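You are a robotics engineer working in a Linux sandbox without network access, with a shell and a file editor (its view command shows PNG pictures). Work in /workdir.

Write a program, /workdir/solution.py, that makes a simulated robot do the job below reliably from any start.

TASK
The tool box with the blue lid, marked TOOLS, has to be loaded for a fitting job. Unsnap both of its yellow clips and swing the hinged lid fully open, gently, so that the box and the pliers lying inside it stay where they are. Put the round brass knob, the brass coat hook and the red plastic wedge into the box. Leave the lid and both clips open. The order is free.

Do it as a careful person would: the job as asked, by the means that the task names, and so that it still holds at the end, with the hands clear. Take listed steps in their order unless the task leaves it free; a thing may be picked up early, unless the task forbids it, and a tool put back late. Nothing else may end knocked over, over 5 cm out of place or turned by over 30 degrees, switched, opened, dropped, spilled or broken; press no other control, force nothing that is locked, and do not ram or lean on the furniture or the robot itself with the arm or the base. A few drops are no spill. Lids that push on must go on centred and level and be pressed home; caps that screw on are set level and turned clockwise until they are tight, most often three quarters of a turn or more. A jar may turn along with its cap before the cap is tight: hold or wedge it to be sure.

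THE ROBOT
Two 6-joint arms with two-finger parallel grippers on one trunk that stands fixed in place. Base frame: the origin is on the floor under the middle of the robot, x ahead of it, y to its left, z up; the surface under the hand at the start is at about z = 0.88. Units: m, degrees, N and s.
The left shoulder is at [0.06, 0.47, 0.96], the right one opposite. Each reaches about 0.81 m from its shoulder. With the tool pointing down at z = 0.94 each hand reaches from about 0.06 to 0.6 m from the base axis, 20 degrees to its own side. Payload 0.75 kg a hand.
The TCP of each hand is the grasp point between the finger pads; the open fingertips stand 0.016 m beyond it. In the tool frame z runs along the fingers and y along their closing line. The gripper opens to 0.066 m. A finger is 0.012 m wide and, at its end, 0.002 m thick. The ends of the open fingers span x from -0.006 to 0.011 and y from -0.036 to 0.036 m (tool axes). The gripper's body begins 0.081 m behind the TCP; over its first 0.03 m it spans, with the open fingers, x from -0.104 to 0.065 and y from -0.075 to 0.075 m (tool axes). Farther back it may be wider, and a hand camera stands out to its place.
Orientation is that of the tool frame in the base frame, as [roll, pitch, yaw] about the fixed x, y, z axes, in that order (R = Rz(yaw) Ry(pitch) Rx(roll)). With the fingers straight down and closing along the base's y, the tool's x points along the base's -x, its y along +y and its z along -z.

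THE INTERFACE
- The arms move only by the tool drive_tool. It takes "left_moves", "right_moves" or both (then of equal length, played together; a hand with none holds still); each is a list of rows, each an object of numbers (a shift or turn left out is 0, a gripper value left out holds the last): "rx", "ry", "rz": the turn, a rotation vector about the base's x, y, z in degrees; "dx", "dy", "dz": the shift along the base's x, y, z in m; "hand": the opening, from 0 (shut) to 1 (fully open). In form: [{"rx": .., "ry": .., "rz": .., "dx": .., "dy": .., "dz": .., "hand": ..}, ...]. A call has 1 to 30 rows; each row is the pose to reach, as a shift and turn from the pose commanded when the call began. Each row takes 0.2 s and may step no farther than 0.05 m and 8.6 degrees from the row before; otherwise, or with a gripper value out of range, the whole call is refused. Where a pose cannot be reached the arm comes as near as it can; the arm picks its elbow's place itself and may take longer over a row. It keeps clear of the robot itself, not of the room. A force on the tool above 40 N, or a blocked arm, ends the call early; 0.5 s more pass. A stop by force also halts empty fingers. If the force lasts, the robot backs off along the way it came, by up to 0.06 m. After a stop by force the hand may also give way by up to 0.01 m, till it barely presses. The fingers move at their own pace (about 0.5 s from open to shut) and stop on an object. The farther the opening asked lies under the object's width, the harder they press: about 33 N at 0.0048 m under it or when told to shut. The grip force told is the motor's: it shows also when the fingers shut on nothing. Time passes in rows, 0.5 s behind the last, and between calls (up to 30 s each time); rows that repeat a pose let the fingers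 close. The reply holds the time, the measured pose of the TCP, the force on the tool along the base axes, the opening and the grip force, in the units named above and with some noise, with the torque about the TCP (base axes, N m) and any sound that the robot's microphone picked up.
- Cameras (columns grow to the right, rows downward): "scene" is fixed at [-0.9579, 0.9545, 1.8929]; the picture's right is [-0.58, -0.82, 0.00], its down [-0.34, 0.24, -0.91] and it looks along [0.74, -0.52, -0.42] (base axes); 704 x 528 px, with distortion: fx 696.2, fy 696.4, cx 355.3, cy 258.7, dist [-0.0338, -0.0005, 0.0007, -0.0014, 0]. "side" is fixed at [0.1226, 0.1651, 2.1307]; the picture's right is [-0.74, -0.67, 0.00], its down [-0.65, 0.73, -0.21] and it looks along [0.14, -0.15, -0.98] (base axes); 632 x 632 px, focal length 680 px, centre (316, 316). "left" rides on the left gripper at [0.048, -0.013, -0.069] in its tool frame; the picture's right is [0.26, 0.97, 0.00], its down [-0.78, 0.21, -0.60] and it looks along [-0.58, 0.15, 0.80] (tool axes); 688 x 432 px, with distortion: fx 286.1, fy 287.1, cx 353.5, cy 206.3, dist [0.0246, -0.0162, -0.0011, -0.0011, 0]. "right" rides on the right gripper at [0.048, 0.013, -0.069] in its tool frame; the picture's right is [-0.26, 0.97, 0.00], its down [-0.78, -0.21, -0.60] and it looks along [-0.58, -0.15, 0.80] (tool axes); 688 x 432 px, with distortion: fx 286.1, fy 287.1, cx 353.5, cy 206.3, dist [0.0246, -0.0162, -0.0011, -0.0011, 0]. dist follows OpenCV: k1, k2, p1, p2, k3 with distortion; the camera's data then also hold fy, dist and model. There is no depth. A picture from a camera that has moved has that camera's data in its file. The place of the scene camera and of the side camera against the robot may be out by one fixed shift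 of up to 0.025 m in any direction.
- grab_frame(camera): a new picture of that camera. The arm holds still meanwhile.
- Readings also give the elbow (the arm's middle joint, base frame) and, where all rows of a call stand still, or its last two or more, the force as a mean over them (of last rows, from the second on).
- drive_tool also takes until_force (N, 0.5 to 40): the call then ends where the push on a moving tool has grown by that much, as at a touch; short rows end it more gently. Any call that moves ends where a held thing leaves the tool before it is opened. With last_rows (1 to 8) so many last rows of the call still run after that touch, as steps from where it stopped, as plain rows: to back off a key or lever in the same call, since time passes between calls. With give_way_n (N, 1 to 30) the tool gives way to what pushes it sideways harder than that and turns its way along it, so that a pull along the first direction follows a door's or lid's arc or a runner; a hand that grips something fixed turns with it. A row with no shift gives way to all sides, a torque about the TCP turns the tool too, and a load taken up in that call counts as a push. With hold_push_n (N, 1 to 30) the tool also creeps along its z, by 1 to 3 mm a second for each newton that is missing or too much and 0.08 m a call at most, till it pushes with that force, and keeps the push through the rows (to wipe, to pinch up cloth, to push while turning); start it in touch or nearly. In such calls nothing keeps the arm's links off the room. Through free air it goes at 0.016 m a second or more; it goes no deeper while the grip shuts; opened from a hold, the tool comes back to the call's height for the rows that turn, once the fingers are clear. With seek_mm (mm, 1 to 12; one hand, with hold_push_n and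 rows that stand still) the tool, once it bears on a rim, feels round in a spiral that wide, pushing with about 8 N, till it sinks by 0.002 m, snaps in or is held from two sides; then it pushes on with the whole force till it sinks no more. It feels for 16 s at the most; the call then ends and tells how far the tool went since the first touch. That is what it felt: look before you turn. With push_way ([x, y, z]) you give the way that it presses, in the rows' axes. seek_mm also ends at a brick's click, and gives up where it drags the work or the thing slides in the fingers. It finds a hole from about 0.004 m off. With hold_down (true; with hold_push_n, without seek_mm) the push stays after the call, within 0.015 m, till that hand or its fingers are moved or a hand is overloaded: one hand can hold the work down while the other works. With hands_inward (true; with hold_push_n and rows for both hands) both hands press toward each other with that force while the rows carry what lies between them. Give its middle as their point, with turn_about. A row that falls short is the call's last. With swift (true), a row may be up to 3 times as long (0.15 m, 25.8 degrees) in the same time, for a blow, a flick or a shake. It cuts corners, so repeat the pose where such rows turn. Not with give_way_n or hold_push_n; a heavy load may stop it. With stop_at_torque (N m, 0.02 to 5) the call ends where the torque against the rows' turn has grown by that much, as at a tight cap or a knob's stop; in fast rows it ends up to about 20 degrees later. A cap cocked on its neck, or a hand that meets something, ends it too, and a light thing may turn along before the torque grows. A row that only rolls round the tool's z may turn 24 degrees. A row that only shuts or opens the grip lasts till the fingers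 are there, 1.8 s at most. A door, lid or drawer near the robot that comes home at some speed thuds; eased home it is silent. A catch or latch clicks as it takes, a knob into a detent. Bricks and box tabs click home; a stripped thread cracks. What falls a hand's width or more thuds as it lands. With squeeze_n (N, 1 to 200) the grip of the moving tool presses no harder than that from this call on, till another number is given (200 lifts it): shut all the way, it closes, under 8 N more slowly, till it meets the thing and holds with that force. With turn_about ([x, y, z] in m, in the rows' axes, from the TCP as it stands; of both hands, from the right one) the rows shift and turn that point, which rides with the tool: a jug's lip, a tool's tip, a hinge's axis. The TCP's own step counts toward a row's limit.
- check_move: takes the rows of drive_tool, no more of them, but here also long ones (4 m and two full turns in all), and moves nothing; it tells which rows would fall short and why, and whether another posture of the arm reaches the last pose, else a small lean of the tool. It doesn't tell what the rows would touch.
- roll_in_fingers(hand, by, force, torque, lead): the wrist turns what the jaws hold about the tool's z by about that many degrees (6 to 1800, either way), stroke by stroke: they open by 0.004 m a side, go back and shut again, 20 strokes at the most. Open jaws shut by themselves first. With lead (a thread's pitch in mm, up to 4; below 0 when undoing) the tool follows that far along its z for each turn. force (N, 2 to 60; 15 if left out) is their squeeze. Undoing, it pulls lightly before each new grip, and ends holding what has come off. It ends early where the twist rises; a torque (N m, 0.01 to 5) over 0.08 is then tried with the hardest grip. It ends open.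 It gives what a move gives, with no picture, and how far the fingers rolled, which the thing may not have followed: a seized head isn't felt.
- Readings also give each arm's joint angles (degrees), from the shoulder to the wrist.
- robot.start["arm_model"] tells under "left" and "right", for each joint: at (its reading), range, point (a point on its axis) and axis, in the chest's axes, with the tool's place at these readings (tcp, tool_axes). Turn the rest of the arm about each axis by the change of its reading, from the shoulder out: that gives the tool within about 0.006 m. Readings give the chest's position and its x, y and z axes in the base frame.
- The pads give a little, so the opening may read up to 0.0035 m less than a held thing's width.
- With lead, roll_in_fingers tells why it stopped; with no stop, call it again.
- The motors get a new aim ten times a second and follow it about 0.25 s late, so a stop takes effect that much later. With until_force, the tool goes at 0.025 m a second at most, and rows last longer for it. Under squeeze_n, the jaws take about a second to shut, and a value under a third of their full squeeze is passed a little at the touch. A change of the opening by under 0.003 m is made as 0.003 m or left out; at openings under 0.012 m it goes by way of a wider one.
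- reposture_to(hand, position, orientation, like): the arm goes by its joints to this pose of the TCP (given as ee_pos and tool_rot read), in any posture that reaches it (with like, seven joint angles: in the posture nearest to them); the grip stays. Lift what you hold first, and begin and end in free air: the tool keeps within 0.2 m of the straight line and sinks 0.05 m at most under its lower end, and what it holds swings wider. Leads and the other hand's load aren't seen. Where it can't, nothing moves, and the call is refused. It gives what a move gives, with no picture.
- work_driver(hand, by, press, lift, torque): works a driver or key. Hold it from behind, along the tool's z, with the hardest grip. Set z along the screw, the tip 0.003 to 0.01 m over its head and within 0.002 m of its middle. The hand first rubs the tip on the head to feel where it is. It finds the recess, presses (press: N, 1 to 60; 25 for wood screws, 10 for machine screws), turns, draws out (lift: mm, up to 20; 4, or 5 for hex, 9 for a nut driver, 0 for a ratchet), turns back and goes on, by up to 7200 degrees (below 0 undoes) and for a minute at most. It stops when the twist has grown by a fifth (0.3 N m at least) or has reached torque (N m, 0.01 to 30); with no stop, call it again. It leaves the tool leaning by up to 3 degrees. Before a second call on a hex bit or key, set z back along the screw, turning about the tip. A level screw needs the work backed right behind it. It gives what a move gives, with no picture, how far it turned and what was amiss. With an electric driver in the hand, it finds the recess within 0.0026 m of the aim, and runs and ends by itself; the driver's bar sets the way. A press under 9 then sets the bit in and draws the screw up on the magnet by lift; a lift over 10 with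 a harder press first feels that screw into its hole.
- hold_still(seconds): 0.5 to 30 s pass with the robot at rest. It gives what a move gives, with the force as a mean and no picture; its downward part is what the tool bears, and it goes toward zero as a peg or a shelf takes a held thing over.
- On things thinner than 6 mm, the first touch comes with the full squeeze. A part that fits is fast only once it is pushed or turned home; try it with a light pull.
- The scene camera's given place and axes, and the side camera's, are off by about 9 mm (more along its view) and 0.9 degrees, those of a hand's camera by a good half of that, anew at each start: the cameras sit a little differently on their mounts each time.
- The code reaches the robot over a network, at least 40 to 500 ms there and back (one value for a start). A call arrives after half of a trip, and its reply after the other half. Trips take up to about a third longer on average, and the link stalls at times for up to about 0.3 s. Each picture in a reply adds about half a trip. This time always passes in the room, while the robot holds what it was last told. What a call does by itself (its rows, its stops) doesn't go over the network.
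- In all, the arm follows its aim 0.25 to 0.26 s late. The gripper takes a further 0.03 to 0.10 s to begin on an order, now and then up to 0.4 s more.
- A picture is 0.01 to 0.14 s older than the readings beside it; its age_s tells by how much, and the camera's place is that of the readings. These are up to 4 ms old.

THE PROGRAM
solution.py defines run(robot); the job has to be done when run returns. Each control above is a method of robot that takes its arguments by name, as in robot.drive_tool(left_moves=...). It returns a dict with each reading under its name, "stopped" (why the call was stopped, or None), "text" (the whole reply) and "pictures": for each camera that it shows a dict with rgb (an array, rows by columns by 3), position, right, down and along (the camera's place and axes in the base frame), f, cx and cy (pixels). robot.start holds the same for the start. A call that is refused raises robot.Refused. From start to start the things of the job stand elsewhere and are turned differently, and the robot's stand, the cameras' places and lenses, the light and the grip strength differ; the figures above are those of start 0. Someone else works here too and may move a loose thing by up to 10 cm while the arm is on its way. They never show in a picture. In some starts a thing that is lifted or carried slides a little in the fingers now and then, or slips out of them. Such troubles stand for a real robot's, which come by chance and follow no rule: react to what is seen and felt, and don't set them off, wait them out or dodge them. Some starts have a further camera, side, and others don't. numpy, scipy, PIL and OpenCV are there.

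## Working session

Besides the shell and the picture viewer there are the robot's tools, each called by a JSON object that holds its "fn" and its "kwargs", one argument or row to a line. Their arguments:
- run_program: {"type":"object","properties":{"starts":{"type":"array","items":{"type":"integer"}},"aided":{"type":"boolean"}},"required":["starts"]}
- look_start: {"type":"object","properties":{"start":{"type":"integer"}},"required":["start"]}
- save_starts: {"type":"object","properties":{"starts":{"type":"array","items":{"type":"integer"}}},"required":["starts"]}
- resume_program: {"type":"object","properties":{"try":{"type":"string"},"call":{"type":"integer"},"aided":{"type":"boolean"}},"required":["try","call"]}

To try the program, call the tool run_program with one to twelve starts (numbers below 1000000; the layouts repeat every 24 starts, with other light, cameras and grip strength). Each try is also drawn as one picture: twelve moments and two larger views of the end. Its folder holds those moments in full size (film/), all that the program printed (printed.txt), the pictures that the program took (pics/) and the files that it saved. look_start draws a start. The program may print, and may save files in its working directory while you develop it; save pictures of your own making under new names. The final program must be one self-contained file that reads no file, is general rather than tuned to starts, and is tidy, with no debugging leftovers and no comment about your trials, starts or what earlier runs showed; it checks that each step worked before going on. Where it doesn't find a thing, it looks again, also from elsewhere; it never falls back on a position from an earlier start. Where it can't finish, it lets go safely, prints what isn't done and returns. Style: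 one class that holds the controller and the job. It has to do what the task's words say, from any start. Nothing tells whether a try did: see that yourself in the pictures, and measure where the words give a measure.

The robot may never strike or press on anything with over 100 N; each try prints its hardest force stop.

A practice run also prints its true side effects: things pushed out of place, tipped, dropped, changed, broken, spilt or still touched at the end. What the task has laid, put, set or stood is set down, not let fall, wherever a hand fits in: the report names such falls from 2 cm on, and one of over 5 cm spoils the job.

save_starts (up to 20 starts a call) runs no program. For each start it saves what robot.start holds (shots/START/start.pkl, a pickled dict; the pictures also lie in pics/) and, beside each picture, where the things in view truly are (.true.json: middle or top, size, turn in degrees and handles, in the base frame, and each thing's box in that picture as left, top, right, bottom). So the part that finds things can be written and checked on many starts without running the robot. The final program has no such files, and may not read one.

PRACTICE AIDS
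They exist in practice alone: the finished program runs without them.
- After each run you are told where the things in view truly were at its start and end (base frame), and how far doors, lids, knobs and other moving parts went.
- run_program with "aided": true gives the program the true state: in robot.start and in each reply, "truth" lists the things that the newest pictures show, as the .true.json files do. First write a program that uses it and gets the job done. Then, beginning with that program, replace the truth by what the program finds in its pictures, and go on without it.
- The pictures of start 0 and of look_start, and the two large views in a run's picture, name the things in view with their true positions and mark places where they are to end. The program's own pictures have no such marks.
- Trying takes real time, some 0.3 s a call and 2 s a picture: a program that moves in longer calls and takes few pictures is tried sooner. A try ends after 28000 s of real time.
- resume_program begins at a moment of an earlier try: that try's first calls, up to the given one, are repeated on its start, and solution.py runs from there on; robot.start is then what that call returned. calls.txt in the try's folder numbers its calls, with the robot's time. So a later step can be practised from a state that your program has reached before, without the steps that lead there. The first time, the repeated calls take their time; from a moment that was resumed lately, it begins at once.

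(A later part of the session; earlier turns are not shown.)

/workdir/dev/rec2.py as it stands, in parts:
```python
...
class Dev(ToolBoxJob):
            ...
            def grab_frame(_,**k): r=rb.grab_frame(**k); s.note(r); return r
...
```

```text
truly, at the start (base frame, m): tool box left latch middle [0.291, 0.23, 1.006], turned to 0.0 degrees (shut 0.0, open 90.0); tool box right latch middle [0.291, -0.01, 1.006], turned to 0.0 degrees (shut 0.0, open 90.0); tool box lid middle [0.408, 0.11, 1.048], turned to -0.0 degrees (shut 0.0, open 100.0); cabinet knob middle [0.388, -0.169, 0.892], turned -65.0 degrees; tool box middle [0.41, 0.11, 0.96], turned -90.0 degrees; coat hook middle [0.38, 0.414, 0.887], turned -33.0 degrees; levelling wedge middle [0.348, -0.329, 0.887], turned 41.0 degrees; parts cup middle [0.37, -0.51, 0.92], turned -90.0 degrees; screw cup middle [0.37, 0.67, 0.92], turned -90.0 degrees; small door bumper middle [0.641, 0.528, 1.259], turned 86.0 degrees; large angle bracket middle [0.635, -0.315, 1.102], turned 9.0 degrees; large angle bracket middle [0.633, -0.351, 1.102], turned -172.0 degrees; small loose tenon middle [0.64, 0.511, 1.024], turned -176.0 degrees; medium wire connector drawer middle [0.667, 0.432, 1.202], slid to 0.0 (shut 0.0, open 0.111); small metric wire connector drawer middle [0.667, -0.428, 1.1], slid to 0.0 (shut 0.0, open 0.111); medium metric fluted dowel drawer middle [0.667, 0.432, 1.1], slid to -0.0 (shut 0.0, open 0.111)
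truly, at the end (base frame, m): tool box left latch middle [0.293, 0.237, 1.0], turned to 90.0 degrees (shut 0.0, open 90.0); tool box right latch middle [0.292, -0.015, 1.0], turned to 90.0 degrees (shut 0.0, open 90.0); tool box lid middle [0.541, 0.11, 1.143], turned to 100.0 degrees (shut 0.0, open 100.0); cabinet knob middle [0.467, 0.08, 0.897], turned -109.0 degrees; tool box middle [0.411, 0.11, 0.96], turned -90.0 degrees; coat hook middle [0.41, 0.248, 0.892], turned 89.0 degrees; levelling wedge middle [0.461, 0.006, 0.892], turned 87.0 degrees; pliers middle [0.403, 0.11, 0.893], turned -90.0 degrees; parts cup middle [0.37, -0.51, 0.92], turned -90.0 degrees; screw cup middle [0.37, 0.67, 0.92], turned -90.0 degrees; small door bumper middle [0.641, 0.528, 1.259], turned 86.0 degrees; small loose tenon middle [0.64, 0.511, 1.024], turned -176.0 degrees; medium wire connector drawer middle [0.667, 0.432, 1.202], slid to 0.0 (shut 0.0, open 0.111); medium metric fluted dowel drawer middle [0.667, 0.432, 1.1], slid to -0.0 (shut 0.0, open 0.111); small wire connector drawer middle [0.667, 0.528, 1.202], slid to 0.0 (shut 0.0, open 0.111); small metric fluted dowel drawer middle [0.667, 0.528, 1.1], slid to 0.0 (shut 0.0, open 0.111)
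truly, parts that move: tool box left latch turns from 0 (shut) to 90 (open) degrees: 0 at the start, 0 to 90 on the way, 90 at the end; tool box right latch turns from 0 (shut) to 90 (open) degrees: 0 at the start, 0 to 90 on the way, 90 at the end; tool box lid turns from 0 (shut) to 100 (open) degrees: -0 at the start, -0 to 100 on the way, 100 at the end; medium wire connector drawer slides from 0 (shut) to 111 (open) mm: 0 at the start, 0 to 0 on the way, 0 at the end; small metric wire connector drawer slides from 0 (shut) to 111 (open) mm: 0 at the start, 0 to 0 on the way, 0 at the end; medium metric fluted dowel drawer slides from 0 (shut) to 111 (open) mm: -0 at the start, -0 to -0 on the way, -0 at the end; small wire connector drawer slides from 0 (shut) to 111 (open) mm: 0 at the start, 0 to 0 on the way, 0 at the end; small door bumper drawer slides from 0 (shut) to 111 (open) mm: -0 at the start, -0 to -0 on the way, -0 at the end
The box is open and loaded.

start 489: the program ran to its end; ended at 349 s after 167 calls; force stops 0; side effects: none; picture: runs/024_start489/film.png
truly, at the start (base frame, m): tool box left latch middle [0.253, 0.17, 1.006], turned to 0.0 degrees (shut 0.0, open 90.0); tool box right latch middle [0.253, -0.07, 1.006], turned to 0.0 degrees (shut 0.0, open 90.0); tool box lid middle [0.37, 0.05, 1.048], turned to -0.0 degrees (shut 0.0, open 100.0); cabinet knob middle [0.335, -0.294, 0.892], turned 89.0 degrees; tool box middle [0.372, 0.05, 0.96], turned -90.0 degrees; coat hook middle [0.405, 0.409, 0.887], turned -62.0 degrees; levelling wedge middle [0.451, -0.27, 0.887], turned -52.0 degrees; parts cup middle [0.37, -0.51, 0.92], turned -90.0 degrees; screw cup middle [0.332, 0.61, 0.92], turned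 -90.0 degrees; large wire connector middle [0.616, 0.362, 1.2], turned 94.0 degrees; medium door bumper middle [0.619, 0.416, 1.26], turned -100.0 degrees; large metric door bumper middle [0.625, -0.502, 1.027], turned -81.0 degrees; large wire connector middle [0.617, 0.309, 1.2], turned 85.0 degrees; large angle bracket middle [0.635, -0.315, 1.102], turned 9.0 degrees; large angle bracket middle [0.633, -0.351, 1.102], turned -172.0 degrees; medium wire connector drawer middle [0.667, 0.432, 1.202], slid to 0.0 (shut 0.0, open 0.111)
truly, at the end (base frame, m): tool box left latch middle [0.256, 0.175, 1.0], turned to 90.0 degrees (shut 0.0, open 90.0); tool box right latch middle [0.256, -0.077, 1.0], turned to 90.0 degrees (shut 0.0, open 90.0); tool box lid middle [0.505, 0.049, 1.143], turned to 100.0 degrees (shut 0.0, open 100.0); cabinet knob middle [0.418, 0.001, 0.897], turned 9.0 degrees; tool box middle [0.375, 0.049, 0.96], turned -90.0 degrees; coat hook middle [0.374, 0.181, 0.892], turned 90.0 degrees; levelling wedge middle [0.413, -0.073, 0.892], turned 71.0 degrees; pliers middle [0.367, 0.048, 0.893], turned -90.0 degrees; parts cup middle [0.37, -0.51, 0.92], turned -90.0 degrees; screw cup middle [0.332, 0.61, 0.92], turned -90.0 degrees; large wire connector middle [0.616, 0.362, 1.2], turned 94.0 degrees; medium door bumper middle [0.619, 0.416, 1.26], turned -100.0 degrees; large metric door bumper middle [0.625, -0.502, 1.027], turned -81.0 degrees; large wire connector middle [0.617, 0.309, 1.2], turned 85.0 degrees; large angle bracket middle [0.633, -0.351, 1.102], turned -172.0 degrees; large angle bracket middle [0.635, -0.315, 1.102], turned 9.0 degrees
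truly, parts that move: tool box left latch turns from 0 (shut) to 90 (open) degrees: 0 at the start, 0 to 90 on the way, 90 at the end; tool box right latch turns from 0 (shut) to 90 (open) degrees: 0 at the start, 0 to 90 on the way, 90 at the end; tool box lid turns from 0 (shut) to 100 (open) degrees: -0 at the start, -0 to 100 on the way, 100 at the end; medium wire connector drawer slides from 0 (shut) to 111 (open) mm: 0 at the start, 0 to 0 on the way, 0 at the end; small wire connector drawer slides from 0 (shut) to 111 (open) mm: 0 at the start, 0 to 0 on the way, 0 at the end; small door bumper drawer slides from 0 (shut) to 111 (open) mm: -0 at the start, -0 to -0 on the way, -0 at the end; medium door bumper drawer slides from 0 (shut) to 111 (open) mm: 0 at the start, 0 to 0 on the way, 0 at the end; medium inch hex nut drawer slides from 0 (shut) to 111 (open) mm: 0 at the start, 0 to 0 on the way, 0 at the end
The box is open and loaded.

start 493: the program ran to its end; ended at 326 s after 173 calls; force stops 0; side effects: none; picture: runs/024_start493/film.png
truly, at the start (base frame, m): tool box left latch middle [0.291, 0.207, 1.006], turned to 0.0 degrees (shut 0.0, open 90.0); tool box right latch middle [0.291, -0.033, 1.006], turned to 0.0 degrees (shut 0.0, open 90.0); tool box lid middle [0.408, 0.087, 1.048], turned to -0.0 degrees (shut 0.0, open 100.0); cabinet knob middle [0.397, -0.214, 0.892], turned -38.0 degrees; tool box middle [0.41, 0.087, 0.96], turned -90.0 degrees; coat hook middle [0.291, 0.394, 0.887], turned 178.0 degrees; levelling wedge middle [0.484, -0.212, 0.887], turned -2.0 degrees; parts cup middle [0.37, -0.51, 0.92], turned -90.0 degrees; screw cup middle [0.37, 0.647, 0.92], turned -90.0 degrees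; medium wire connector drawer middle [0.667, 0.432, 1.202], slid to 0.0 (shut 0.0, open 0.111); medium metric fluted dowel drawer middle [0.667, 0.432, 1.1], slid to -0.0 (shut 0.0, open 0.111); small metric wire connector drawer middle [0.667, -0.428, 1.1], slid to 0.0 (shut 0.0, open 0.111); small wire connector drawer middle [0.667, 0.528, 1.202], slid to 0.0 (shut 0.0, open 0.111); large metric wire connector drawer middle [0.667, -0.524, 1.1], slid to 0.0 (shut 0.0, open 0.111); small metric fluted dowel drawer middle [0.667, 0.528, 1.1], slid to 0.0 (shut 0.0, open 0.111); medium door bumper drawer middle [0.667, 0.432, 1.268], slid to 0.0 (shut 0.0, open 0.111)
truly, at the end (base frame, m): tool box left latch middle [0.294, 0.217, 1.0], turned to 90.0 degrees (shut 0.0, open 90.0); tool box right latch middle [0.291, -0.035, 1.0], turned to 90.0 degrees (shut 0.0, open 90.0); tool box lid middle [0.542, 0.089, 1.143], turned to 100.0 degrees (shut 0.0, open 100.0); cabinet knob middle [0.464, 0.043, 0.897], turned -72.0 degrees; tool box middle [0.411, 0.09, 0.96], turned -91.0 degrees; coat hook middle [0.414, 0.224, 0.892], turned 87.0 degrees; levelling wedge middle [0.456, -0.042, 0.892], turned -92.0 degrees; pliers middle [0.404, 0.089, 0.893], turned -91.0 degrees; parts cup middle [0.37, -0.51, 0.92], turned -90.0 degrees; screw cup middle [0.37, 0.647, 0.92], turned -90.0 degrees; medium wire connector drawer middle [0.667, 0.432, 1.202], slid to 0.0 (shut 0.0, open 0.111); medium metric fluted dowel drawer middle [0.667, 0.432, 1.1], slid to -0.0 (shut 0.0, open 0.111); small wire connector drawer middle [0.667, 0.528, 1.202], slid to 0.0 (shut 0.0, open 0.111); small metric fluted dowel drawer middle [0.667, 0.528, 1.1], slid to 0.0 (shut 0.0, open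 0.111); small metric wire connector drawer middle [0.667, -0.428, 1.1], slid to 0.0 (shut 0.0, open 0.111); large metric wire connector drawer middle [0.667, -0.524, 1.1], slid to 0.0 (shut 0.0, open 0.111)
truly, parts that move: tool box left latch turns from 0 (shut) to 90 (open) degrees: 0 at the start, 0 to 90 on the way, 90 at the end; tool box right latch turns from 0 (shut) to 90 (open) degrees: 0 at the start, 0 to 90 on the way, 90 at the end; tool box lid turns from 0 (shut) to 100 (open) degrees: -0 at the start, -0 to 100 on the way, 100 at the end; medium wire connector drawer slides from 0 (shut) to 111 (open) mm: 0 at the start, 0 to 0 on the way, 0 at the end; medium metric fluted dowel drawer slides from 0 (shut) to 111 (open) mm: -0 at the start, -0 to -0 on the way, -0 at the end; small metric wire connector drawer slides from 0 (shut) to 111 (open) mm: 0 at the start, 0 to 0 on the way, 0 at the end; small wire connector drawer slides from 0 (shut) to 111 (open) mm: 0 at the start, 0 to 0 on the way, 0 at the end; large metric wire connector drawer slides from 0 (shut) to 111 (open) mm: 0 at the start, 0 to 0 on the way, 0 at the end
The box is open and loaded.

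start 496: the program ran to its end; ended at 496 s after 198 calls; force stops 0; side effects: none; picture: runs/024_start496/film.png
truly, at the start (base frame, m): tool box left latch middle [0.291, -0.018, 1.006], turned to 0.0 degrees (shut 0.0, open 90.0); tool box right latch middle [0.291, -0.258, 1.006], turned to 0.0 degrees (shut 0.0, open 90.0); tool box lid middle [0.408, -0.138, 1.048], turned to -0.0 degrees (shut 0.0, open 100.0); cabinet knob middle [0.268, -0.396, 0.892], turned -60.0 degrees; tool box middle [0.41, -0.138, 0.96], turned -90.0 degrees; coat hook middle [0.452, 0.236, 0.887], turned -51.0 degrees; levelling wedge middle [0.536, -0.571, 0.887], turned -173.0 degrees; screw cup middle [0.37, 0.422, 0.92], turned -90.0 degrees; parts cup middle [0.37, -0.61, 0.92], turned -90.0 degrees; small wire connector drawer middle [0.667, 0.428, 1.202], slid to 0.0 (shut 0.0, open 0.111); tiny wire connector drawer middle [0.667, 0.524, 1.202], slid to 0.0 (shut 0.0, open 0.111); large angle bracket drawer middle [0.667, -0.432, 1.1], slid to 0.0 (shut 0.0, open 0.111); small metric fluted dowel drawer middle [0.667, 0.428, 1.1], slid to 0.0 (shut 0.0, open 0.111); tiny metric fluted dowel drawer middle [0.667, 0.524, 1.1], slid to 0.0 (shut 0.0, open 0.111); small metric wire connector drawer middle [0.667, -0.528, 1.1], slid to 0.0 (shut 0.0, open 0.111); small door bumper drawer middle [0.667, 0.428, 1.268], slid to -0.0 (shut 0.0, open 0.111)
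truly, at the end (base frame, m): tool box left latch middle [0.292, -0.013, 1.0], turned to 90.0 degrees (shut 0.0, open 90.0); tool box right latch middle [0.293, -0.265, 1.0], turned to 90.0 degrees (shut 0.0, open 90.0); tool box lid middle [0.541, -0.138, 1.143], turned to 100.0 degrees (shut 0.0, open 100.0); cabinet knob middle [0.404, -0.02, 0.897], turned -20.0 degrees; tool box middle [0.411, -0.138, 0.96], turned -90.0 degrees; coat hook middle [0.347, 0.032, 0.892], turned 47.0 degrees; levelling wedge middle [0.368, -0.267, 0.892], turned -128.0 degrees; pliers middle [0.403, -0.139, 0.893], turned -90.0 degrees; screw cup middle [0.37, 0.422, 0.92], turned -90.0 degrees; parts cup middle [0.365, -0.611, 0.92], turned -85.0 degrees; small wire connector drawer middle [0.667, 0.428, 1.202], slid to 0.0 (shut 0.0, open 0.111); tiny wire connector drawer middle [0.667, 0.524, 1.202], slid to 0.0 (shut 0.0, open 0.111); small metric fluted dowel drawer middle [0.667, 0.428, 1.1], slid to 0.0 (shut 0.0, open 0.111); tiny metric fluted dowel drawer middle [0.667, 0.524, 1.1], slid to 0.0 (shut 0.0, open 0.111); large angle bracket drawer middle [0.667, -0.432, 1.1], slid to 0.0 (shut 0.0, open 0.111); small metric wire connector drawer middle [0.667, -0.528, 1.1], slid to 0.0 (shut 0.0, open 0.111)
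truly, parts that move: tool box left latch turns from 0 (shut) to 90 (open) degrees: 0 at the start, 0 to 90 on the way, 90 at the end; tool box right latch turns from 0 (shut) to 90 (open) degrees: 0 at the start, 0 to 90 on the way, 90 at the end; tool box lid turns from 0 (shut) to 100 (open) degrees: -0 at the start, -0 to 100 on the way, 100 at the end; small wire connector drawer slides from 0 (shut) to 111 (open) mm: 0 at the start, 0 to 0 on the way, 0 at the end; tiny wire connector drawer slides from 0 (shut) to 111 (open) mm: 0 at the start, 0 to 0 on the way, 0 at the end; large angle bracket drawer slides from 0 (shut) to 111 (open) mm: 0 at the start, 0 to 0 on the way, 0 at the end; small metric fluted dowel drawer slides from 0 (shut) to 111 (open) mm: 0 at the start, 0 to 0 on the way, 0 at the end; tiny metric fluted dowel drawer slides from 0 (shut) to 111 (open) mm: 0 at the start, 0 to 0 on the way, 0 at the end
Trying again, as a move was stopped in row 11 (right hand): the held thing left the tool; the commanded pose is now the measured one.
The box is open and loaded.

start 499: the program ran to its end; ended at 383 s after 176 calls; force stops 0; side effects: none; picture: runs/024_start499/film.png
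truly, at the start (base frame, m): tool box left latch middle [0.341, -0.003, 1.006], turned to 0.0 degrees (shut 0.0, open 90.0); tool box right latch middle [0.341, -0.243, 1.006], turned to 0.0 degrees (shut 0.0, open 90.0); tool box lid middle [0.458, -0.123, 1.048], turned to -0.0 degrees (shut 0.0, open 100.0); cabinet knob middle [0.35, -0.401, 0.892], turned -140.0 degrees; tool box middle [0.46, -0.123, 0.96], turned -90.0 degrees; coat hook middle [0.451, 0.165, 0.887], turned -173.0 degrees; levelling wedge middle [0.487, -0.467, 0.887], turned -132.0 degrees; screw cup middle [0.42, 0.437, 0.92], turned -90.0 degrees; parts cup middle [0.42, -0.61, 0.92], turned -90.0 degrees; small wire connector drawer middle [0.717, 0.428, 1.202], slid to 0.0 (shut 0.0, open 0.111); large metric shelf pin middle [0.668, -0.425, 0.959], turned 95.0 degrees; small metric fluted dowel drawer middle [0.717, 0.428, 1.1], slid to 0.0 (shut 0.0, open 0.111); tiny wire connector drawer middle [0.717, 0.524, 1.202], slid to 0.0 (shut 0.0, open 0.111); large angle bracket drawer middle [0.717, -0.432, 1.1], slid to 0.0 (shut 0.0, open 0.111); tiny metric fluted dowel drawer middle [0.717, 0.524, 1.1], slid to 0.0 (shut 0.0, open 0.111); small metric wire connector drawer middle [0.717, -0.528, 1.1], slid to 0.0 (shut 0.0, open 0.111)
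truly, at the end (base frame, m): tool box left latch middle [0.342, 0.0, 1.0], turned to 90.0 degrees (shut 0.0, open 90.0); tool box right latch middle [0.344, -0.253, 1.0], turned to 90.0 degrees (shut 0.0, open 90.0); tool box lid middle [0.593, -0.124, 1.143], turned to 100.0 degrees (shut 0.0, open 100.0); cabinet knob middle [0.486, -0.246, 0.897], turned 71.0 degrees; tool box middle [0.462, -0.125, 0.96], turned -90.0 degrees; coat hook middle [0.458, 0.006, 0.892], turned -91.0 degrees; levelling wedge middle [0.423, -0.248, 0.892], turned 118.0 degrees; pliers middle [0.455, -0.126, 0.893], turned -90.0 degrees; screw cup middle [0.42, 0.437, 0.92], turned -90.0 degrees; parts cup middle [0.42, -0.61, 0.92], turned -90.0 degrees; large metric shelf pin middle [0.668, -0.425, 0.959], turned 95.0 degrees; small wire connector drawer middle [0.717, 0.428, 1.202], slid to 0.0 (shut 0.0, open 0.111); large angle bracket drawer middle [0.717, -0.432, 1.1], slid to 0.0 (shut 0.0, open 0.111); tiny wire connector drawer middle [0.717, 0.524, 1.202], slid to 0.0 (shut 0.0, open 0.111); small metric wire connector drawer middle [0.717, -0.528, 1.1], slid to 0.0 (shut 0.0, open 0.111); small metric fluted dowel drawer middle [0.717, 0.428, 1.1], slid to 0.0 (shut 0.0, open 0.111)
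truly, parts that move: tool box left latch turns from 0 (shut) to 90 (open) degrees: 0 at the start, 0 to 90 on the way, 90 at the end; tool box right latch turns from 0 (shut) to 90 (open) degrees: 0 at the start, 0 to 90 on the way, 90 at the end; tool box lid turns from 0 (shut) to 100 (open) degrees: -0 at the start, -0 to 100 on the way, 100 at the end; small wire connector drawer slides from 0 (shut) to 111 (open) mm: 0 at the start, 0 to 0 on the way, 0 at the end; small metric fluted dowel drawer slides from 0 (shut) to 111 (open) mm: 0 at the start, 0 to 0 on the way, 0 at the end; tiny wire connector drawer slides from 0 (shut) to 111 (open) mm: 0 at the start, 0 to 0 on the way, 0 at the end; large angle bracket drawer slides from 0 (shut) to 111 (open) mm: 0 at the start, 0 to 0 on the way, 0 at the end; tiny metric fluted dowel drawer slides from 0 (shut) to 111 (open) mm: 0 at the start, 0 to 0 on the way, 0 at the end
The box is open and loaded.

start 485: the program ran to its end; ended at 398 s after 172 calls; force stops 0; side effects: none; picture: runs/024_start485/film.png
truly, at the start (base frame, m): tool box left latch middle [0.291, -0.007, 1.006], turned to 0.0 degrees (shut 0.0, open 90.0); tool box right latch middle [0.291, -0.247, 1.006], turned to 0.0 degrees (shut 0.0, open 90.0); tool box lid middle [0.408, -0.127, 1.048], turned to -0.0 degrees (shut 0.0, open 100.0); cabinet knob middle [0.287, -0.415, 0.892], turned 50.0 degrees; tool box middle [0.41, -0.127, 0.96], turned -90.0 degrees; coat hook middle [0.275, 0.213, 0.887], turned 83.0 degrees; levelling wedge middle [0.547, -0.481, 0.887], turned -84.0 degrees; screw cup middle [0.37, 0.433, 0.92], turned -90.0 degrees; parts cup middle [0.37, -0.61, 0.92], turned -90.0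 degrees; large angle bracket middle [0.635, -0.415, 1.102], turned 9.0 degrees; small wire connector drawer middle [0.667, 0.428, 1.202], slid to 0.0 (shut 0.0, open 0.111); tiny wire connector drawer middle [0.667, 0.524, 1.202], slid to 0.0 (shut 0.0, open 0.111); small metric fluted dowel drawer middle [0.667, 0.428, 1.1], slid to 0.0 (shut 0.0, open 0.111); large angle bracket drawer middle [0.667, -0.432, 1.1], slid to 0.0 (shut 0.0, open 0.111); tiny metric fluted dowel drawer middle [0.667, 0.524, 1.1], slid to 0.0 (shut 0.0, open 0.111); small metric wire connector drawer middle [0.667, -0.528, 1.1], slid to 0.0 (shut 0.0, open 0.111)
truly, at the end (base frame, m): tool box left latch middle [0.291, -0.003, 1.0], turned to 90.0 degrees (shut 0.0, open 90.0); tool box right latch middle [0.292, -0.255, 1.0], turned to 90.0 degrees (shut 0.0, open 90.0); tool box lid middle [0.541, -0.128, 1.143], turned to 100.0 degrees (shut 0.0, open 100.0); cabinet knob middle [0.437, -0.252, 0.897], turned -101.0 degrees; tool box middle [0.411, -0.129, 0.96], turned -90.0 degrees; coat hook middle [0.411, 0.011, 0.892], turned 90.0 degrees; levelling wedge middle [0.376, -0.251, 0.892], turned 112.0 degrees; pliers middle [0.403, -0.129, 0.893], turned -90.0 degrees; screw cup middle [0.37, 0.433, 0.92], turned -90.0 degrees; parts cup middle [0.37, -0.61, 0.92], turned -90.0 degrees; large angle bracket middle [0.635, -0.415, 1.102], turned 9.0 degrees; large angle bracket drawer middle [0.667, -0.432, 1.1], slid to 0.0 (shut 0.0, open 0.111); small metric wire connector drawer middle [0.667, -0.528, 1.1], slid to 0.0 (shut 0.0, open 0.111); small wire connector drawer middle [0.667, 0.428, 1.202], slid to 0.0 (shut 0.0, open 0.111); tiny wire connector drawer middle [0.667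, 0.524, 1.202], slid to 0.0 (shut 0.0, open 0.111); small metric fluted dowel drawer middle [0.667, 0.428, 1.1], slid to 0.0 (shut 0.0, open 0.111)
truly, parts that move: tool box left latch turns from 0 (shut) to 90 (open) degrees: 0 at the start, 0 to 90 on the way, 90 at the end; tool box right latch turns from 0 (shut) to 90 (open) degrees: 0 at the start, 0 to 90 on the way, 90 at the end; tool box lid turns from 0 (shut) to 100 (open) degrees: -0 at the start, -0 to 100 on the way, 100 at the end; small wire connector drawer slides from 0 (shut) to 111 (open) mm: 0 at the start, 0 to 0 on the way, 0 at the end; tiny wire connector drawer slides from 0 (shut) to 111 (open) mm: 0 at the start, 0 to 0 on the way, 0 at the end; small metric fluted dowel drawer slides from 0 (shut) to 111 (open) mm: 0 at the start, 0 to 0 on the way, 0 at the end; large angle bracket drawer slides from 0 (shut) to 111 (open) mm: 0 at the start, 0 to 0 on the way, 0 at the end; tiny metric fluted dowel drawer slides from 0 (shut) to 111 (open) mm: 0 at the start, 0 to 0 on the way, 0 at the end
The box is open and loaded.

start 481: the program ran to its end; ended at 307 s after 161 calls; force stops 0; side effects: none; picture: runs/024_start481/film.png
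truly, at the start (base frame, m): tool box left latch middle [0.291, 0.061, 1.006], turned to 0.0 degrees (shut 0.0, open 90.0); tool box right latch middle [0.291, -0.179, 1.006], turned to 0.0 degrees (shut 0.0, open 90.0); tool box lid middle [0.408, -0.059, 1.048], turned to -0.0 degrees (shut 0.0, open 100.0); cabinet knob middle [0.382, -0.343, 0.892], turned -174.0 degrees; tool box middle [0.41, -0.059, 0.96], turned -90.0 degrees; coat hook middle [0.308, 0.238, 0.887], turned -34.0 degrees; levelling wedge middle [0.373, -0.516, 0.887], turned 119.0 degrees; screw cup middle [0.37, 0.501, 0.92], turned -90.0 degrees; parts cup middle [0.37, -0.66, 0.92], turned -90.0 degrees; tiny wire connector drawer middle [0.667, 0.474, 1.202], slid to 0.0 (shut 0.0, open 0.111); tiny metric fluted dowel drawer middle [0.667, 0.474, 1.1], slid to 0.0 (shut 0.0, open 0.111); large angle bracket drawer middle [0.667, -0.482, 1.1], slid to 0.0 (shut 0.0, open 0.111); large metric shelf pin middle [0.618, -0.475, 0.959], turned 95.0 degrees; small wire connector drawer middle [0.667, 0.378, 1.202], slid to 0.0 (shut 0.0, open 0.111); small angle bracket drawer middle [0.667, -0.386, 1.1], slid to 0.0 (shut 0.0, open 0.111); small metric fluted dowel drawer middle [0.667, 0.378, 1.1], slid to 0.0 (shut 0.0, open 0.111)
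truly, at the end (base frame, m): tool box left latch middle [0.291, 0.065, 1.0], turned to 90.0 degrees (shut 0.0, open 90.0); tool box right latch middle [0.293, -0.187, 1.0], turned to 90.0 degrees (shut 0.0, open 90.0); tool box lid middle [0.542, -0.059, 1.143], turned to 100.0 degrees (shut 0.0, open 100.0); cabinet knob middle [0.421, 0.067, 0.897], turned 158.0 degrees; tool box middle [0.411, -0.06, 0.96], turned -90.0 degrees; coat hook middle [0.337, 0.069, 0.892], turned 124.0 degrees; levelling wedge middle [0.373, -0.183, 0.892], turned 118.0 degrees; pliers middle [0.403, -0.061, 0.893], turned -90.0 degrees; screw cup middle [0.37, 0.501, 0.92], turned -90.0 degrees; parts cup middle [0.37, -0.66, 0.92], turned -90.0 degrees; large angle bracket drawer middle [0.667, -0.482, 1.1], slid to 0.0 (shut 0.0, open 0.111); large metric shelf pin middle [0.618, -0.475, 0.959], turned 95.0 degrees; small angle bracket drawer middle [0.667, -0.386, 1.1], slid to 0.0 (shut 0.0, open 0.111); tiny wire connector drawer middle [0.667, 0.474, 1.202], slid to 0.0 (shut 0.0, open 0.111); tiny metric fluted dowel drawer middle [0.667, 0.474, 1.1], slid to 0.0 (shut 0.0, open 0.111); large metric wall anchor drawer middle [0.667, -0.482, 1.034], slid to -0.0 (shut 0.0, open 0.111)
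truly, parts that move: tool box left latch turns from 0 (shut) to 90 (open) degrees: 0 at the start, 0 to 90 on the way, 90 at the end; tool box right latch turns from 0 (shut) to 90 (open) degrees: 0 at the start, 0 to 90 on the way, 90 at the end; tool box lid turns from 0 (shut) to 100 (open) degrees: -0 at the start, -0 to 100 on the way, 100 at the end; tiny wire connector drawer slides from 0 (shut) to 111 (open) mm: 0 at the start, 0 to 0 on the way, 0 at the end; tiny metric fluted dowel drawer slides from 0 (shut) to 111 (open) mm: 0 at the start, 0 to 0 on the way, 0 at the end; large angle bracket drawer slides from 0 (shut) to 111 (open) mm: 0 at the start, 0 to 0 on the way, 0 at the end; small wire connector drawer slides from 0 (shut) to 111 (open) mm: 0 at the start, 0 to 0 on the way, 0 at the end; small angle bracket drawer slides from 0 (shut) to 111 (open) mm: 0 at the start, 0 to 0 on the way, 0 at the end
Trying again, as a move was stopped in row 6 (left hand): the held thing left the tool; the commanded pose is now the measured one.
The box is open and loaded.

start 482: the program ran to its end; ended at 334 s after 155 calls; force stops 0; side effects: none; picture: runs/024_start482/film.png
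truly, at the start (base frame, m): tool box left latch middle [0.291, -0.003, 1.006], turned to 0.0 degrees (shut 0.0, open 90.0); tool box right latch middle [0.291, -0.243, 1.006], turned to 0.0 degrees (shut 0.0, open 90.0); tool box lid middle [0.408, -0.123, 1.048], turned to -0.0 degrees (shut 0.0, open 100.0); cabinet knob middle [0.431, -0.408, 0.892], turned -166.0 degrees; tool box middle [0.41, -0.123, 0.96], turned -90.0 degrees; coat hook middle [0.4, 0.314, 0.887], turned 138.0 degrees; levelling wedge middle [0.514, -0.553, 0.887], turned -16.0 degrees; screw cup middle [0.37, 0.437, 0.92], turned -90.0 degrees; parts cup middle [0.37, -0.61, 0.92], turned -90.0 degrees; small wire connector drawer middle [0.667, 0.428, 1.202], slid to 0.0 (shut 0.0, open 0.111); tiny wire connector drawer middle [0.667, 0.524, 1.202], slid to 0.0 (shut 0.0, open 0.111); large angle bracket drawer middle [0.667, -0.432, 1.1], slid to 0.0 (shut 0.0, open 0.111); small metric fluted dowel drawer middle [0.667, 0.428, 1.1], slid to 0.0 (shut 0.0, open 0.111); tiny metric fluted dowel drawer middle [0.667, 0.524, 1.1], slid to 0.0 (shut 0.0, open 0.111); small metric wire connector drawer middle [0.667, -0.528, 1.1], slid to 0.0 (shut 0.0, open 0.111); small door bumper drawer middle [0.667, 0.428, 1.268], slid to -0.0 (shut 0.0, open 0.111)
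truly, at the end (base frame, m): tool box left latch middle [0.29, 0.003, 1.0], turned to 90.0 degrees (shut 0.0, open 90.0); tool box right latch middle [0.291, -0.249, 1.0], turned to 90.0 degrees (shut 0.0, open 90.0); tool box lid middle [0.54, -0.122, 1.143], turned to 100.0 degrees (shut 0.0, open 100.0); cabinet knob middle [0.397, 0.022, 0.897], turned -148.0 degrees; tool box middle [0.409, -0.122, 0.96], turned -90.0 degrees; coat hook middle [0.456, -0.003, 0.892], turned 63.0 degrees; levelling wedge middle [0.431, -0.261, 0.892], turned -5.0 degrees; pliers middle [0.402, -0.123, 0.893], turned -90.0 degrees; screw cup middle [0.37, 0.437, 0.92], turned -90.0 degrees; parts cup middle [0.37, -0.61, 0.92], turned -90.0 degrees; large angle bracket drawer middle [0.667, -0.432, 1.1], slid to 0.0 (shut 0.0, open 0.111); small metric wire connector drawer middle [0.667, -0.528, 1.1], slid to 0.0 (shut 0.0, open 0.111); small wire connector drawer middle [0.667, 0.428, 1.202], slid to 0.0 (shut 0.0, open 0.111); small metric fluted dowel drawer middle [0.667, 0.428, 1.1], slid to 0.0 (shut 0.0, open 0.111); tiny wire connector drawer middle [0.667, 0.524, 1.202], slid to 0.0 (shut 0.0, open 0.111); tiny metric fluted dowel drawer middle [0.667, 0.524, 1.1], slid to 0.0 (shut 0.0, open 0.111)
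truly, parts that move: tool box left latch turns from 0 (shut) to 90 (open) degrees: 0 at the start, 0 to 90 on the way, 90 at the end; tool box right latch turns from 0 (shut) to 90 (open) degrees: 0 at the start, 0 to 90 on the way, 90 at the end; tool box lid turns from 0 (shut) to 100 (open) degrees: -0 at the start, -0 to 100 on the way, 100 at the end; small wire connector drawer slides from 0 (shut) to 111 (open) mm: 0 at the start, 0 to 0 on the way, 0 at the end; tiny wire connector drawer slides from 0 (shut) to 111 (open) mm: 0 at the start, 0 to 0 on the way, 0 at the end; large angle bracket drawer slides from 0 (shut) to 111 (open) mm: 0 at the start, 0 to 0 on the way, 0 at the end; small metric fluted dowel drawer slides from 0 (shut) to 111 (open) mm: 0 at the start, 0 to 0 on the way, 0 at the end; tiny metric fluted dowel drawer slides from 0 (shut) to 111 (open) mm: 0 at the start, 0 to 0 on the way, 0 at the end
The box is open and loaded.

start 484: the program ran to its end; ended at 325 s after 160 calls; force stops 0; side effects: none; picture: runs/024_start484/film.png
truly, at the start (base frame, m): tool box left latch middle [0.291, 0.193, 1.006], turned to 0.0 degrees (shut 0.0, open 90.0); tool box right latch middle [0.291, -0.047, 1.006], turned to 0.0 degrees (shut 0.0, open 90.0); tool box lid middle [0.408, 0.073, 1.048], turned to -0.0 degrees (shut 0.0, open 100.0); cabinet knob middle [0.358, -0.26, 0.892], turned 35.0 degrees; tool box middle [0.41, 0.073, 0.96], turned -90.0 degrees; coat hook middle [0.331, 0.36, 0.887], turned -178.0 degrees; levelling wedge middle [0.443, -0.337, 0.887], turned 179.0 degrees; parts cup middle [0.37, -0.56, 0.92], turned -90.0 degrees; screw cup middle [0.37, 0.633, 0.92], turned -90.0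 degrees; large angle bracket middle [0.635, -0.365, 1.102], turned 9.0 degrees; large angle bracket middle [0.633, -0.401, 1.102], turned -172.0 degrees; small metric fluted dowel drawer middle [0.667, 0.478, 1.1], slid to 0.0 (shut 0.0, open 0.111); small metric wire connector drawer middle [0.667, -0.478, 1.1], slid to 0.0 (shut 0.0, open 0.111); small metric wire connector middle [0.668, -0.451, 1.096], turned -72.0 degrees; medium wire connector drawer middle [0.667, 0.382, 1.202], slid to 0.0 (shut 0.0, open 0.111); medium metric fluted dowel drawer middle [0.667, 0.382, 1.1], slid to -0.0 (shut 0.0, open 0.111)
truly, at the end (base frame, m): tool box left latch middle [0.29, 0.194, 1.0], turned to 90.0 degrees (shut 0.0, open 90.0); tool box right latch middle [0.293, -0.058, 1.0], turned to 90.0 degrees (shut 0.0, open 90.0); tool box lid middle [0.54, 0.071, 1.143], turned to 100.0 degrees (shut 0.0, open 100.0); cabinet knob middle [0.472, 0.036, 0.897], turned -63.0 degrees; tool box middle [0.41, 0.069, 0.96], turned -89.0 degrees; coat hook middle [0.447, 0.205, 0.892], turned -126.0 degrees; levelling wedge middle [0.458, -0.039, 0.892], turned 91.0 degrees; pliers middle [0.402, 0.068, 0.893], turned -89.0 degrees; parts cup middle [0.37, -0.56, 0.92], turned -90.0 degrees; screw cup middle [0.37, 0.633, 0.92], turned -90.0 degrees; large angle bracket middle [0.635, -0.365, 1.102], turned 9.0 degrees; large angle bracket middle [0.633, -0.401, 1.102], turned -172.0 degrees; small wire connector drawer middle [0.667, 0.478, 1.202], slid to 0.0 (shut 0.0, open 0.111); small metric fluted dowel drawer middle [0.667, 0.478, 1.1], slid to 0.0 (shut 0.0, open 0.111); small metric wire connector drawer middle [0.667, -0.478, 1.1], slid to 0.0 (shut 0.0, open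 0.111); small metric wire connector middle [0.668, -0.451, 1.096], turned -72.0 degrees
truly, parts that move: tool box left latch turns from 0 (shut) to 90 (open) degrees: 0 at the start, 0 to 90 on the way, 90 at the end; tool box right latch turns from 0 (shut) to 90 (open) degrees: 0 at the start, 0 to 90 on the way, 90 at the end; tool box lid turns from 0 (shut) to 100 (open) degrees: -0 at the start, -0 to 100 on the way, 100 at the end; small metric fluted dowel drawer slides from 0 (shut) to 111 (open) mm: 0 at the start, 0 to 0 on the way, 0 at the end; small metric wire connector drawer slides from 0 (shut) to 111 (open) mm: 0 at the start, 0 to 0 on the way, 0 at the end; medium wire connector drawer slides from 0 (shut) to 111 (open) mm: 0 at the start, 0 to 0 on the way, 0 at the end; medium metric fluted dowel drawer slides from 0 (shut) to 111 (open) mm: -0 at the start, -0 to -0 on the way, -0 at the end; tiny metric fluted dowel drawer slides from 0 (shut) to 111 (open) mm: 0 at the start, 0 to 0 on the way, 0 at the end
The box is open and loaded.
```

View /workdir/runs/024_start490/film.png

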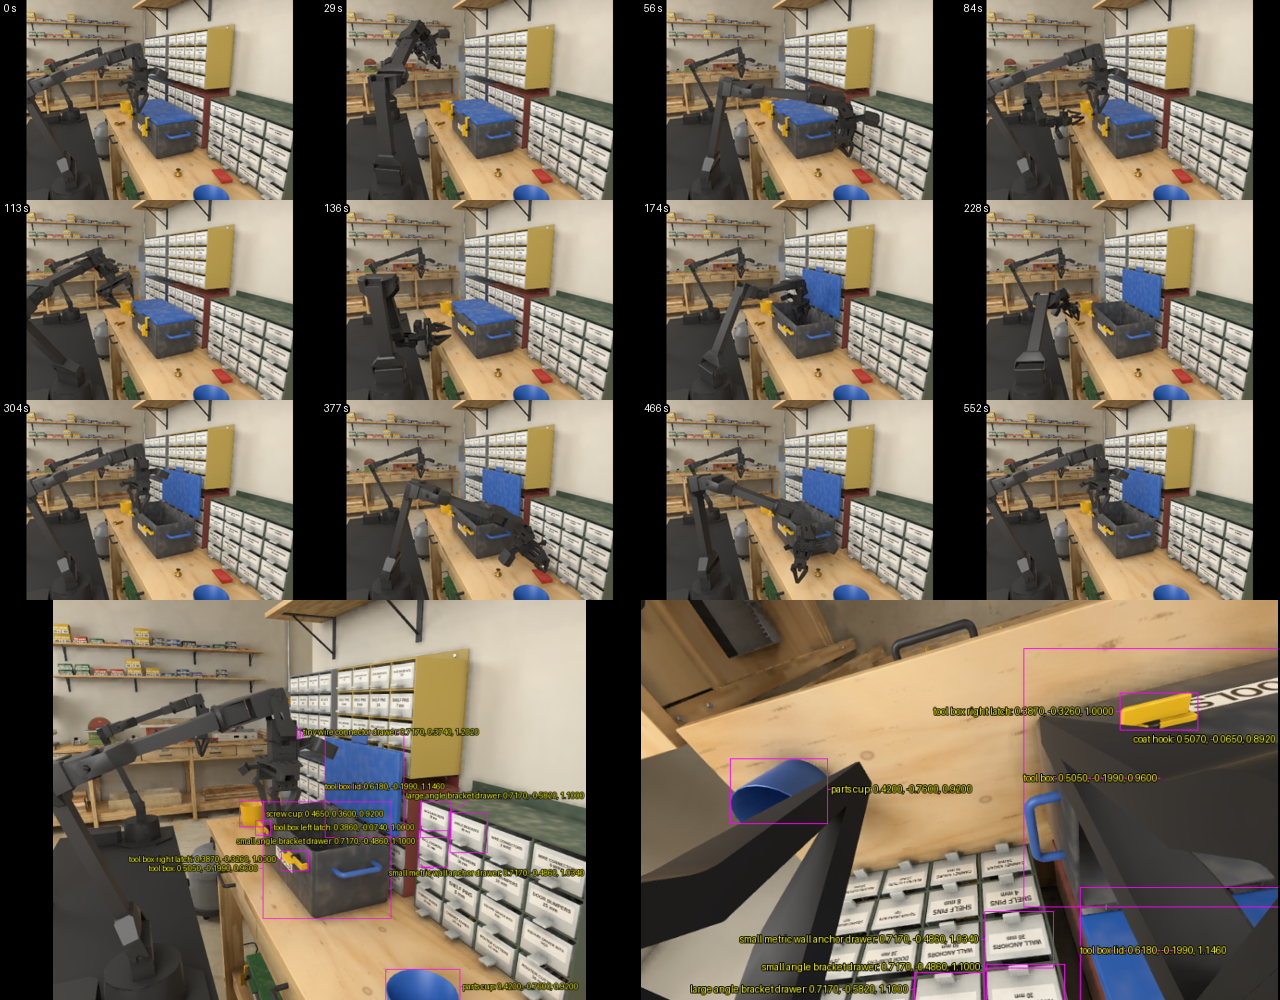

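```bash
cd /workdir && ls runs/024_start496 && head -c 1500 runs/024_start496/calls.txt && grep -n "left the tool" runs/024_start496/calls.txt runs/024_start481/calls.txt | cut -c1-400
```

```text
calls.txt
film
film.png
pics
printed.txt
solution.py
1 0.2 s grab_frame
2 0.8 s grab_frame
3 6.8 s drive_tool
4 7.1 s grab_frame
5 7.7 s grab_frame
6 10.5 s drive_tool
7 10.8 s grab_frame
8 11.4 s grab_frame
9 14.4 s drive_tool
10 14.8 s grab_frame
11 15.3 s grab_frame
12 18.1 s drive_tool
13 18.5 s grab_frame
14 19.0 s grab_frame
15 22.6 s drive_tool
16 23.0 s grab_frame
17 23.5 s grab_frame
18 26.3 s drive_tool
19 26.7 s grab_frame
20 27.2 s grab_frame
21 29.4 s drive_tool
22 29.8 s grab_frame
23 30.3 s grab_frame
24 33.5 s drive_tool
25 33.9 s grab_frame
26 34.4 s grab_frame
27 39.2 s drive_tool
28 39.6 s grab_frame
29 40.1 s grab_frame
30 44.0 s drive_tool
31 47.4 s drive_tool
32 56.1 s drive_tool
33 56.5 s grab_frame
34 59.8 s drive_tool
35 62.7 s drive_tool
36 63.0 s grab_frame
37 66.6 s drive_tool
38 68.9 s drive_tool
39 69.2 s grab_frame
40 72.2 s drive_tool
41 76.6 s drive_tool
42 77.0 s grab_frame
43 81.1 s drive_tool
44 82.3 s drive_tool
45 83.4 s drive_tool
46 84.4 s drive_tool
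47 86.1 s drive_tool
48 87.1 s drive_tool
49 88.4 s drive_tool
50 92.2 s drive_tool
51 93.5 s drive_tool
52 95.5 s drive_tool
53 97.2 s drive_tool
54 101.2 s drive_tool
55 101.6 s grab_frame
56 106.1 s drive_tool
57 109.2 s drive_tool
58 109.5 s grab_frame
59 114.2 s drive_tool
60 115.5 s drive_tool
61 116.5 s drive_tool
62 117.5 s drive_tool
63 119.0 s drive_tool
64 120.2 s drive_tool
65 121.5 s drive_tool
66 125.3 s drive_tool
67 126.6 s drive_tool
68 128.6 s drive_tool
69 129.8 s drive_tool
70 132.8 s drive_tool
71 133.2 s grab_frame
72 13
```

View /workdir/runs/024_start496/film.png

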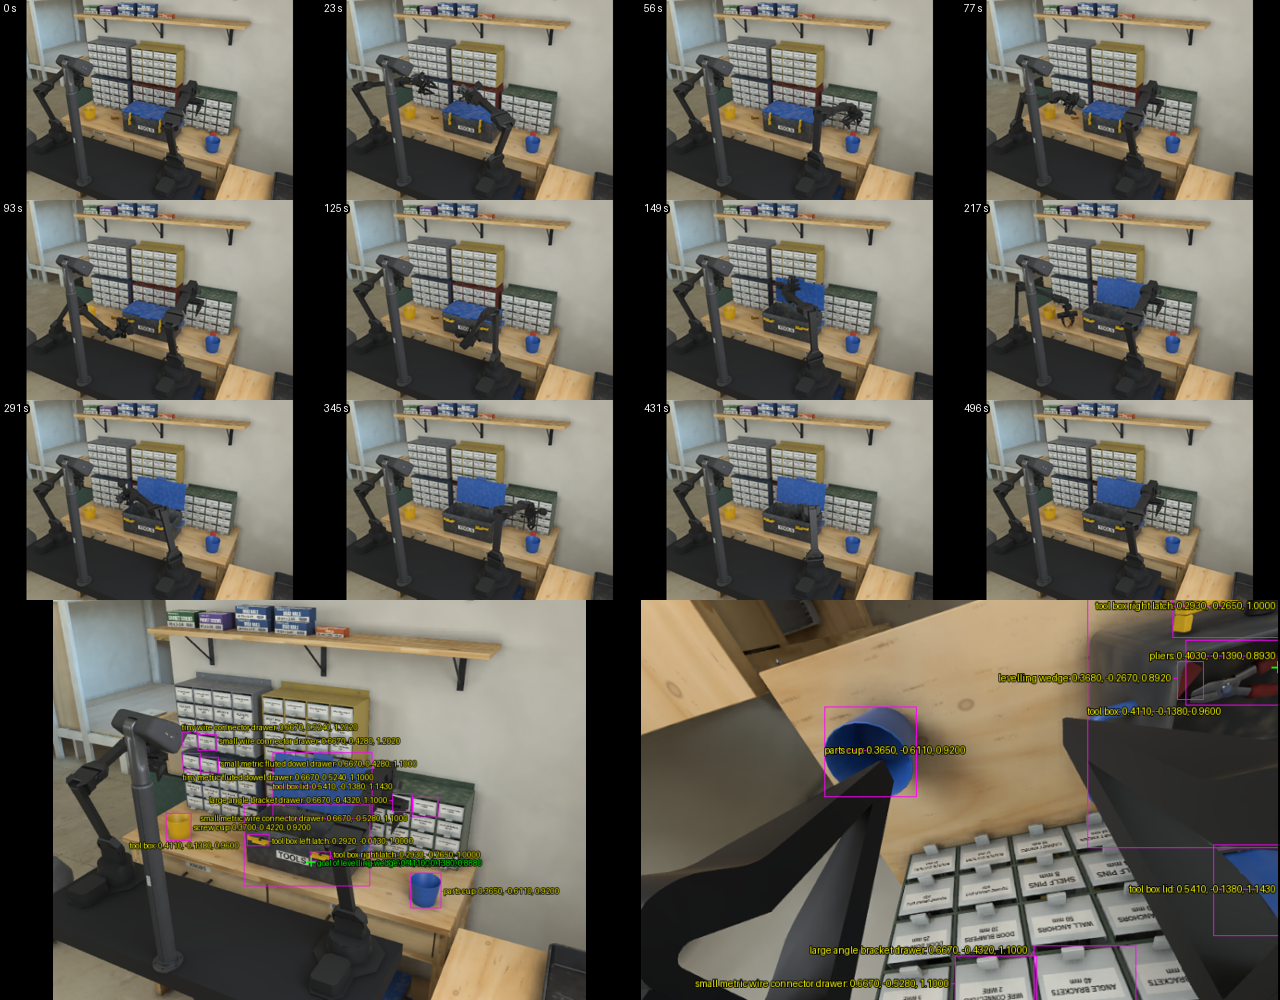

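```bash
cd /workdir && awk '{printf "%s:%s%s ", $1,$2,substr($4,1,1)}' runs/024_start496/calls.txt | cut -c 700-; echo; ls runs/024_start496/pics | tail -40 | tr '\n' ' '; echo; awk '{printf "%s:%s%s ", $1,$2,substr($4,1,1)}' runs/024_start481/calls.txt | cut -c 700-; cat dev/lg.py
```

```text
.3d 78:149.2d 79:153.4d 80:155.4d 81:156.7d 82:159.3d 83:159.6g 84:163.8d 85:164.1g 86:168.1d 87:171.0d 88:171.3g 89:202.7d 90:203.8d 91:204.9d 92:205.3g 93:206.9d 94:208.0d 95:208.3g 96:210.2d 97:211.9d 98:216.7d 99:218.4d 100:220.1d 101:221.9d 102:223.1d 103:224.5d 104:224.8g 105:257.4d 106:263.2d 107:268.2d 108:269.3d 109:270.3d 110:271.4d 111:272.4d 112:272.8g 113:274.6d 114:275.7d 115:276.7d 116:277.9d 117:278.2g 118:280.4d 119:282.2d 120:284.0d 121:290.5d 122:296.2d 123:297.2d 124:300.6d 125:301.8d 126:303.1d 127:304.1d 128:305.8d 129:310.1d 130:314.4d 131:314.7g 132:319.2d 133:322.9d 134:323.3g 135:327.6d 136:327.9g 137:332.9d 138:336.7d 139:337.1g 140:341.6d 141:344.5d 142:344.8g 143:357.5d 144:361.6d 145:362.6d 146:363.7d 147:364.7d 148:365.1g 149:366.7d 150:368.7d 151:372.6d 152:376.2d 153:378.3d 154:380.1d 155:382.4d 156:386.1d 157:386.4g 158:388.5d 159:388.9g 160:408.8d 161:409.9d 162:410.9d 163:411.2g 164:412.9d 165:413.2g 166:414.9d 167:416.6d 168:418.5d 169:423.2d 170:426.1d 171:427.7d 172:429.4d 173:431.0d 174:434.8d 175:436.9d 176:437.2g 177:439.9d 178:440.3g 179:444.6d 180:445.0g 181:464.9d 182:465.9d 183:467.0d 184:467.3g 185:469.0d 186:469.3g 187:470.9d 188:472.2d 189:474.0d 190:478.5d 191:481.6d 192:483.0d 193:484.4d 194:485.9d 195:489.8d 196:491.4d 197:491.8g 198:495.8d 

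118_left.json 118_left.png 128_left.json 128_left.png 138_right.json 138_right.png 143_right.json 143_right.png 159_left.json 159_left.png 162_right.json 162_right.png 165_right.json 165_right.png 168_left.json 168_left.png 171_right.json 171_right.png 179_right.json 179_right.png 189_right.json 189_right.png 191_right.json 191_right.png 196_right.json 196_right.png 198_right.json 198_right.png 210_right.json 210_right.png 212_right.json 212_right.png 214_right.json 214_right.png 219_right.json 219_right.png 221_right.json 221_right.png 233_right.json 233_right.png 
6d 79:123.4d 80:124.8d 81:125.6d 82:126.6d 83:130.4d 84:134.0d 85:138.1d 86:140.1d 87:141.1d 88:143.4d 89:143.5g 90:146.5d 91:146.6g 92:151.5d 93:153.9d 94:154.0g 95:168.6d 96:172.0d 97:172.8d 98:173.6d 99:173.7g 100:175.0d 101:175.1g 102:176.6d 103:178.1d 104:179.7d 105:184.3d 106:186.6d 107:187.6d 108:188.6d 109:189.4d 110:190.4d 111:193.4d 112:193.6g 113:198.1d 114:200.9d 115:201.0g 116:204.0d 117:208.3d 118:208.4g 119:213.4d 120:215.2d 121:215.3g 122:235.4d 123:236.2d 124:236.3g 125:237.6d 126:238.4d 127:238.5g 128:240.0d 129:241.5d 130:243.1d 131:246.4d 132:247.2d 133:250.0d 134:251.2d 135:252.0d 136:253.4d 137:254.4d 138:257.9d 139:258.9d 140:259.0g 141:261.6d 142:261.7g 143:279.5d 144:280.3d 145:280.4g 146:281.7d 147:281.8g 148:283.1d 149:284.2d 150:285.9d 151:290.5d 152:291.3d 153:294.1d 154:295.5d 155:296.3d 156:297.7d 157:298.9d 158:302.8d 159:303.8d 160:303.9g 161:307.4d 
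import sys,re
f=open(sys.argv[1]+'/log.txt').read().split('\n'); t0=float(sys.argv[2]) if len(sys.argv)>2 else 0; t1=float(sys.argv[3]) if len(sys.argv)>3 else 1e9
mv=len(sys.argv)>4
for l in f:
    m=re.match(r'\s*([\d.]+) +(.*)',l)
    if not m or not t0<=float(m[1])<=t1: continue
    s=m[2]
    if s.startswith(('view','calibrate')) or (s.startswith('mv') and not mv): continue
    n=re.search(r"\['(....)",s)
    if ' box [' in s:
        head,rest=s.split(' box [',1)
        if n and n[1] in('wedg','coat','knob','plie'):
            k=re.search(n[1]+r' \d \[.*?\] (\[.*?\])?',rest); s=head+' '+(k[0] if k else '')
        else: s=head+' ['+re.split(' (?:wedg|coat|knob|plie)',rest)[0]
    print(m[1],re.sub(r' +',' ',s).replace('array','').replace('[ ','['))
```

```bash
cd /workdir && cp solution.py final_024.py && cat > dev/peek.py <<'E'
import numpy as np
from PIL import Image
def run(robot):
    s=robot.start
    print([l for l in s['text'].split('\n') if not l.startswith('chest') and 'elbow' not in l])
    for h in ('left','right'):
        if s[h+'_width']<0.06:
            r=robot.grab_frame(camera=h)
            Image.fromarray(r['pictures'][h]['rgb']).save('peek.png')
            for t in r.get('truth',[]):
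                if t['name'] in('coat hook','tool box','levelling wedge','cabinet knob','parts cup'): print({k:v for k,v in t.items() if k in('name','centre','size','yaw','tilt')})
E
cp dev/peek.py solution.py
```

```text
(no output)
```

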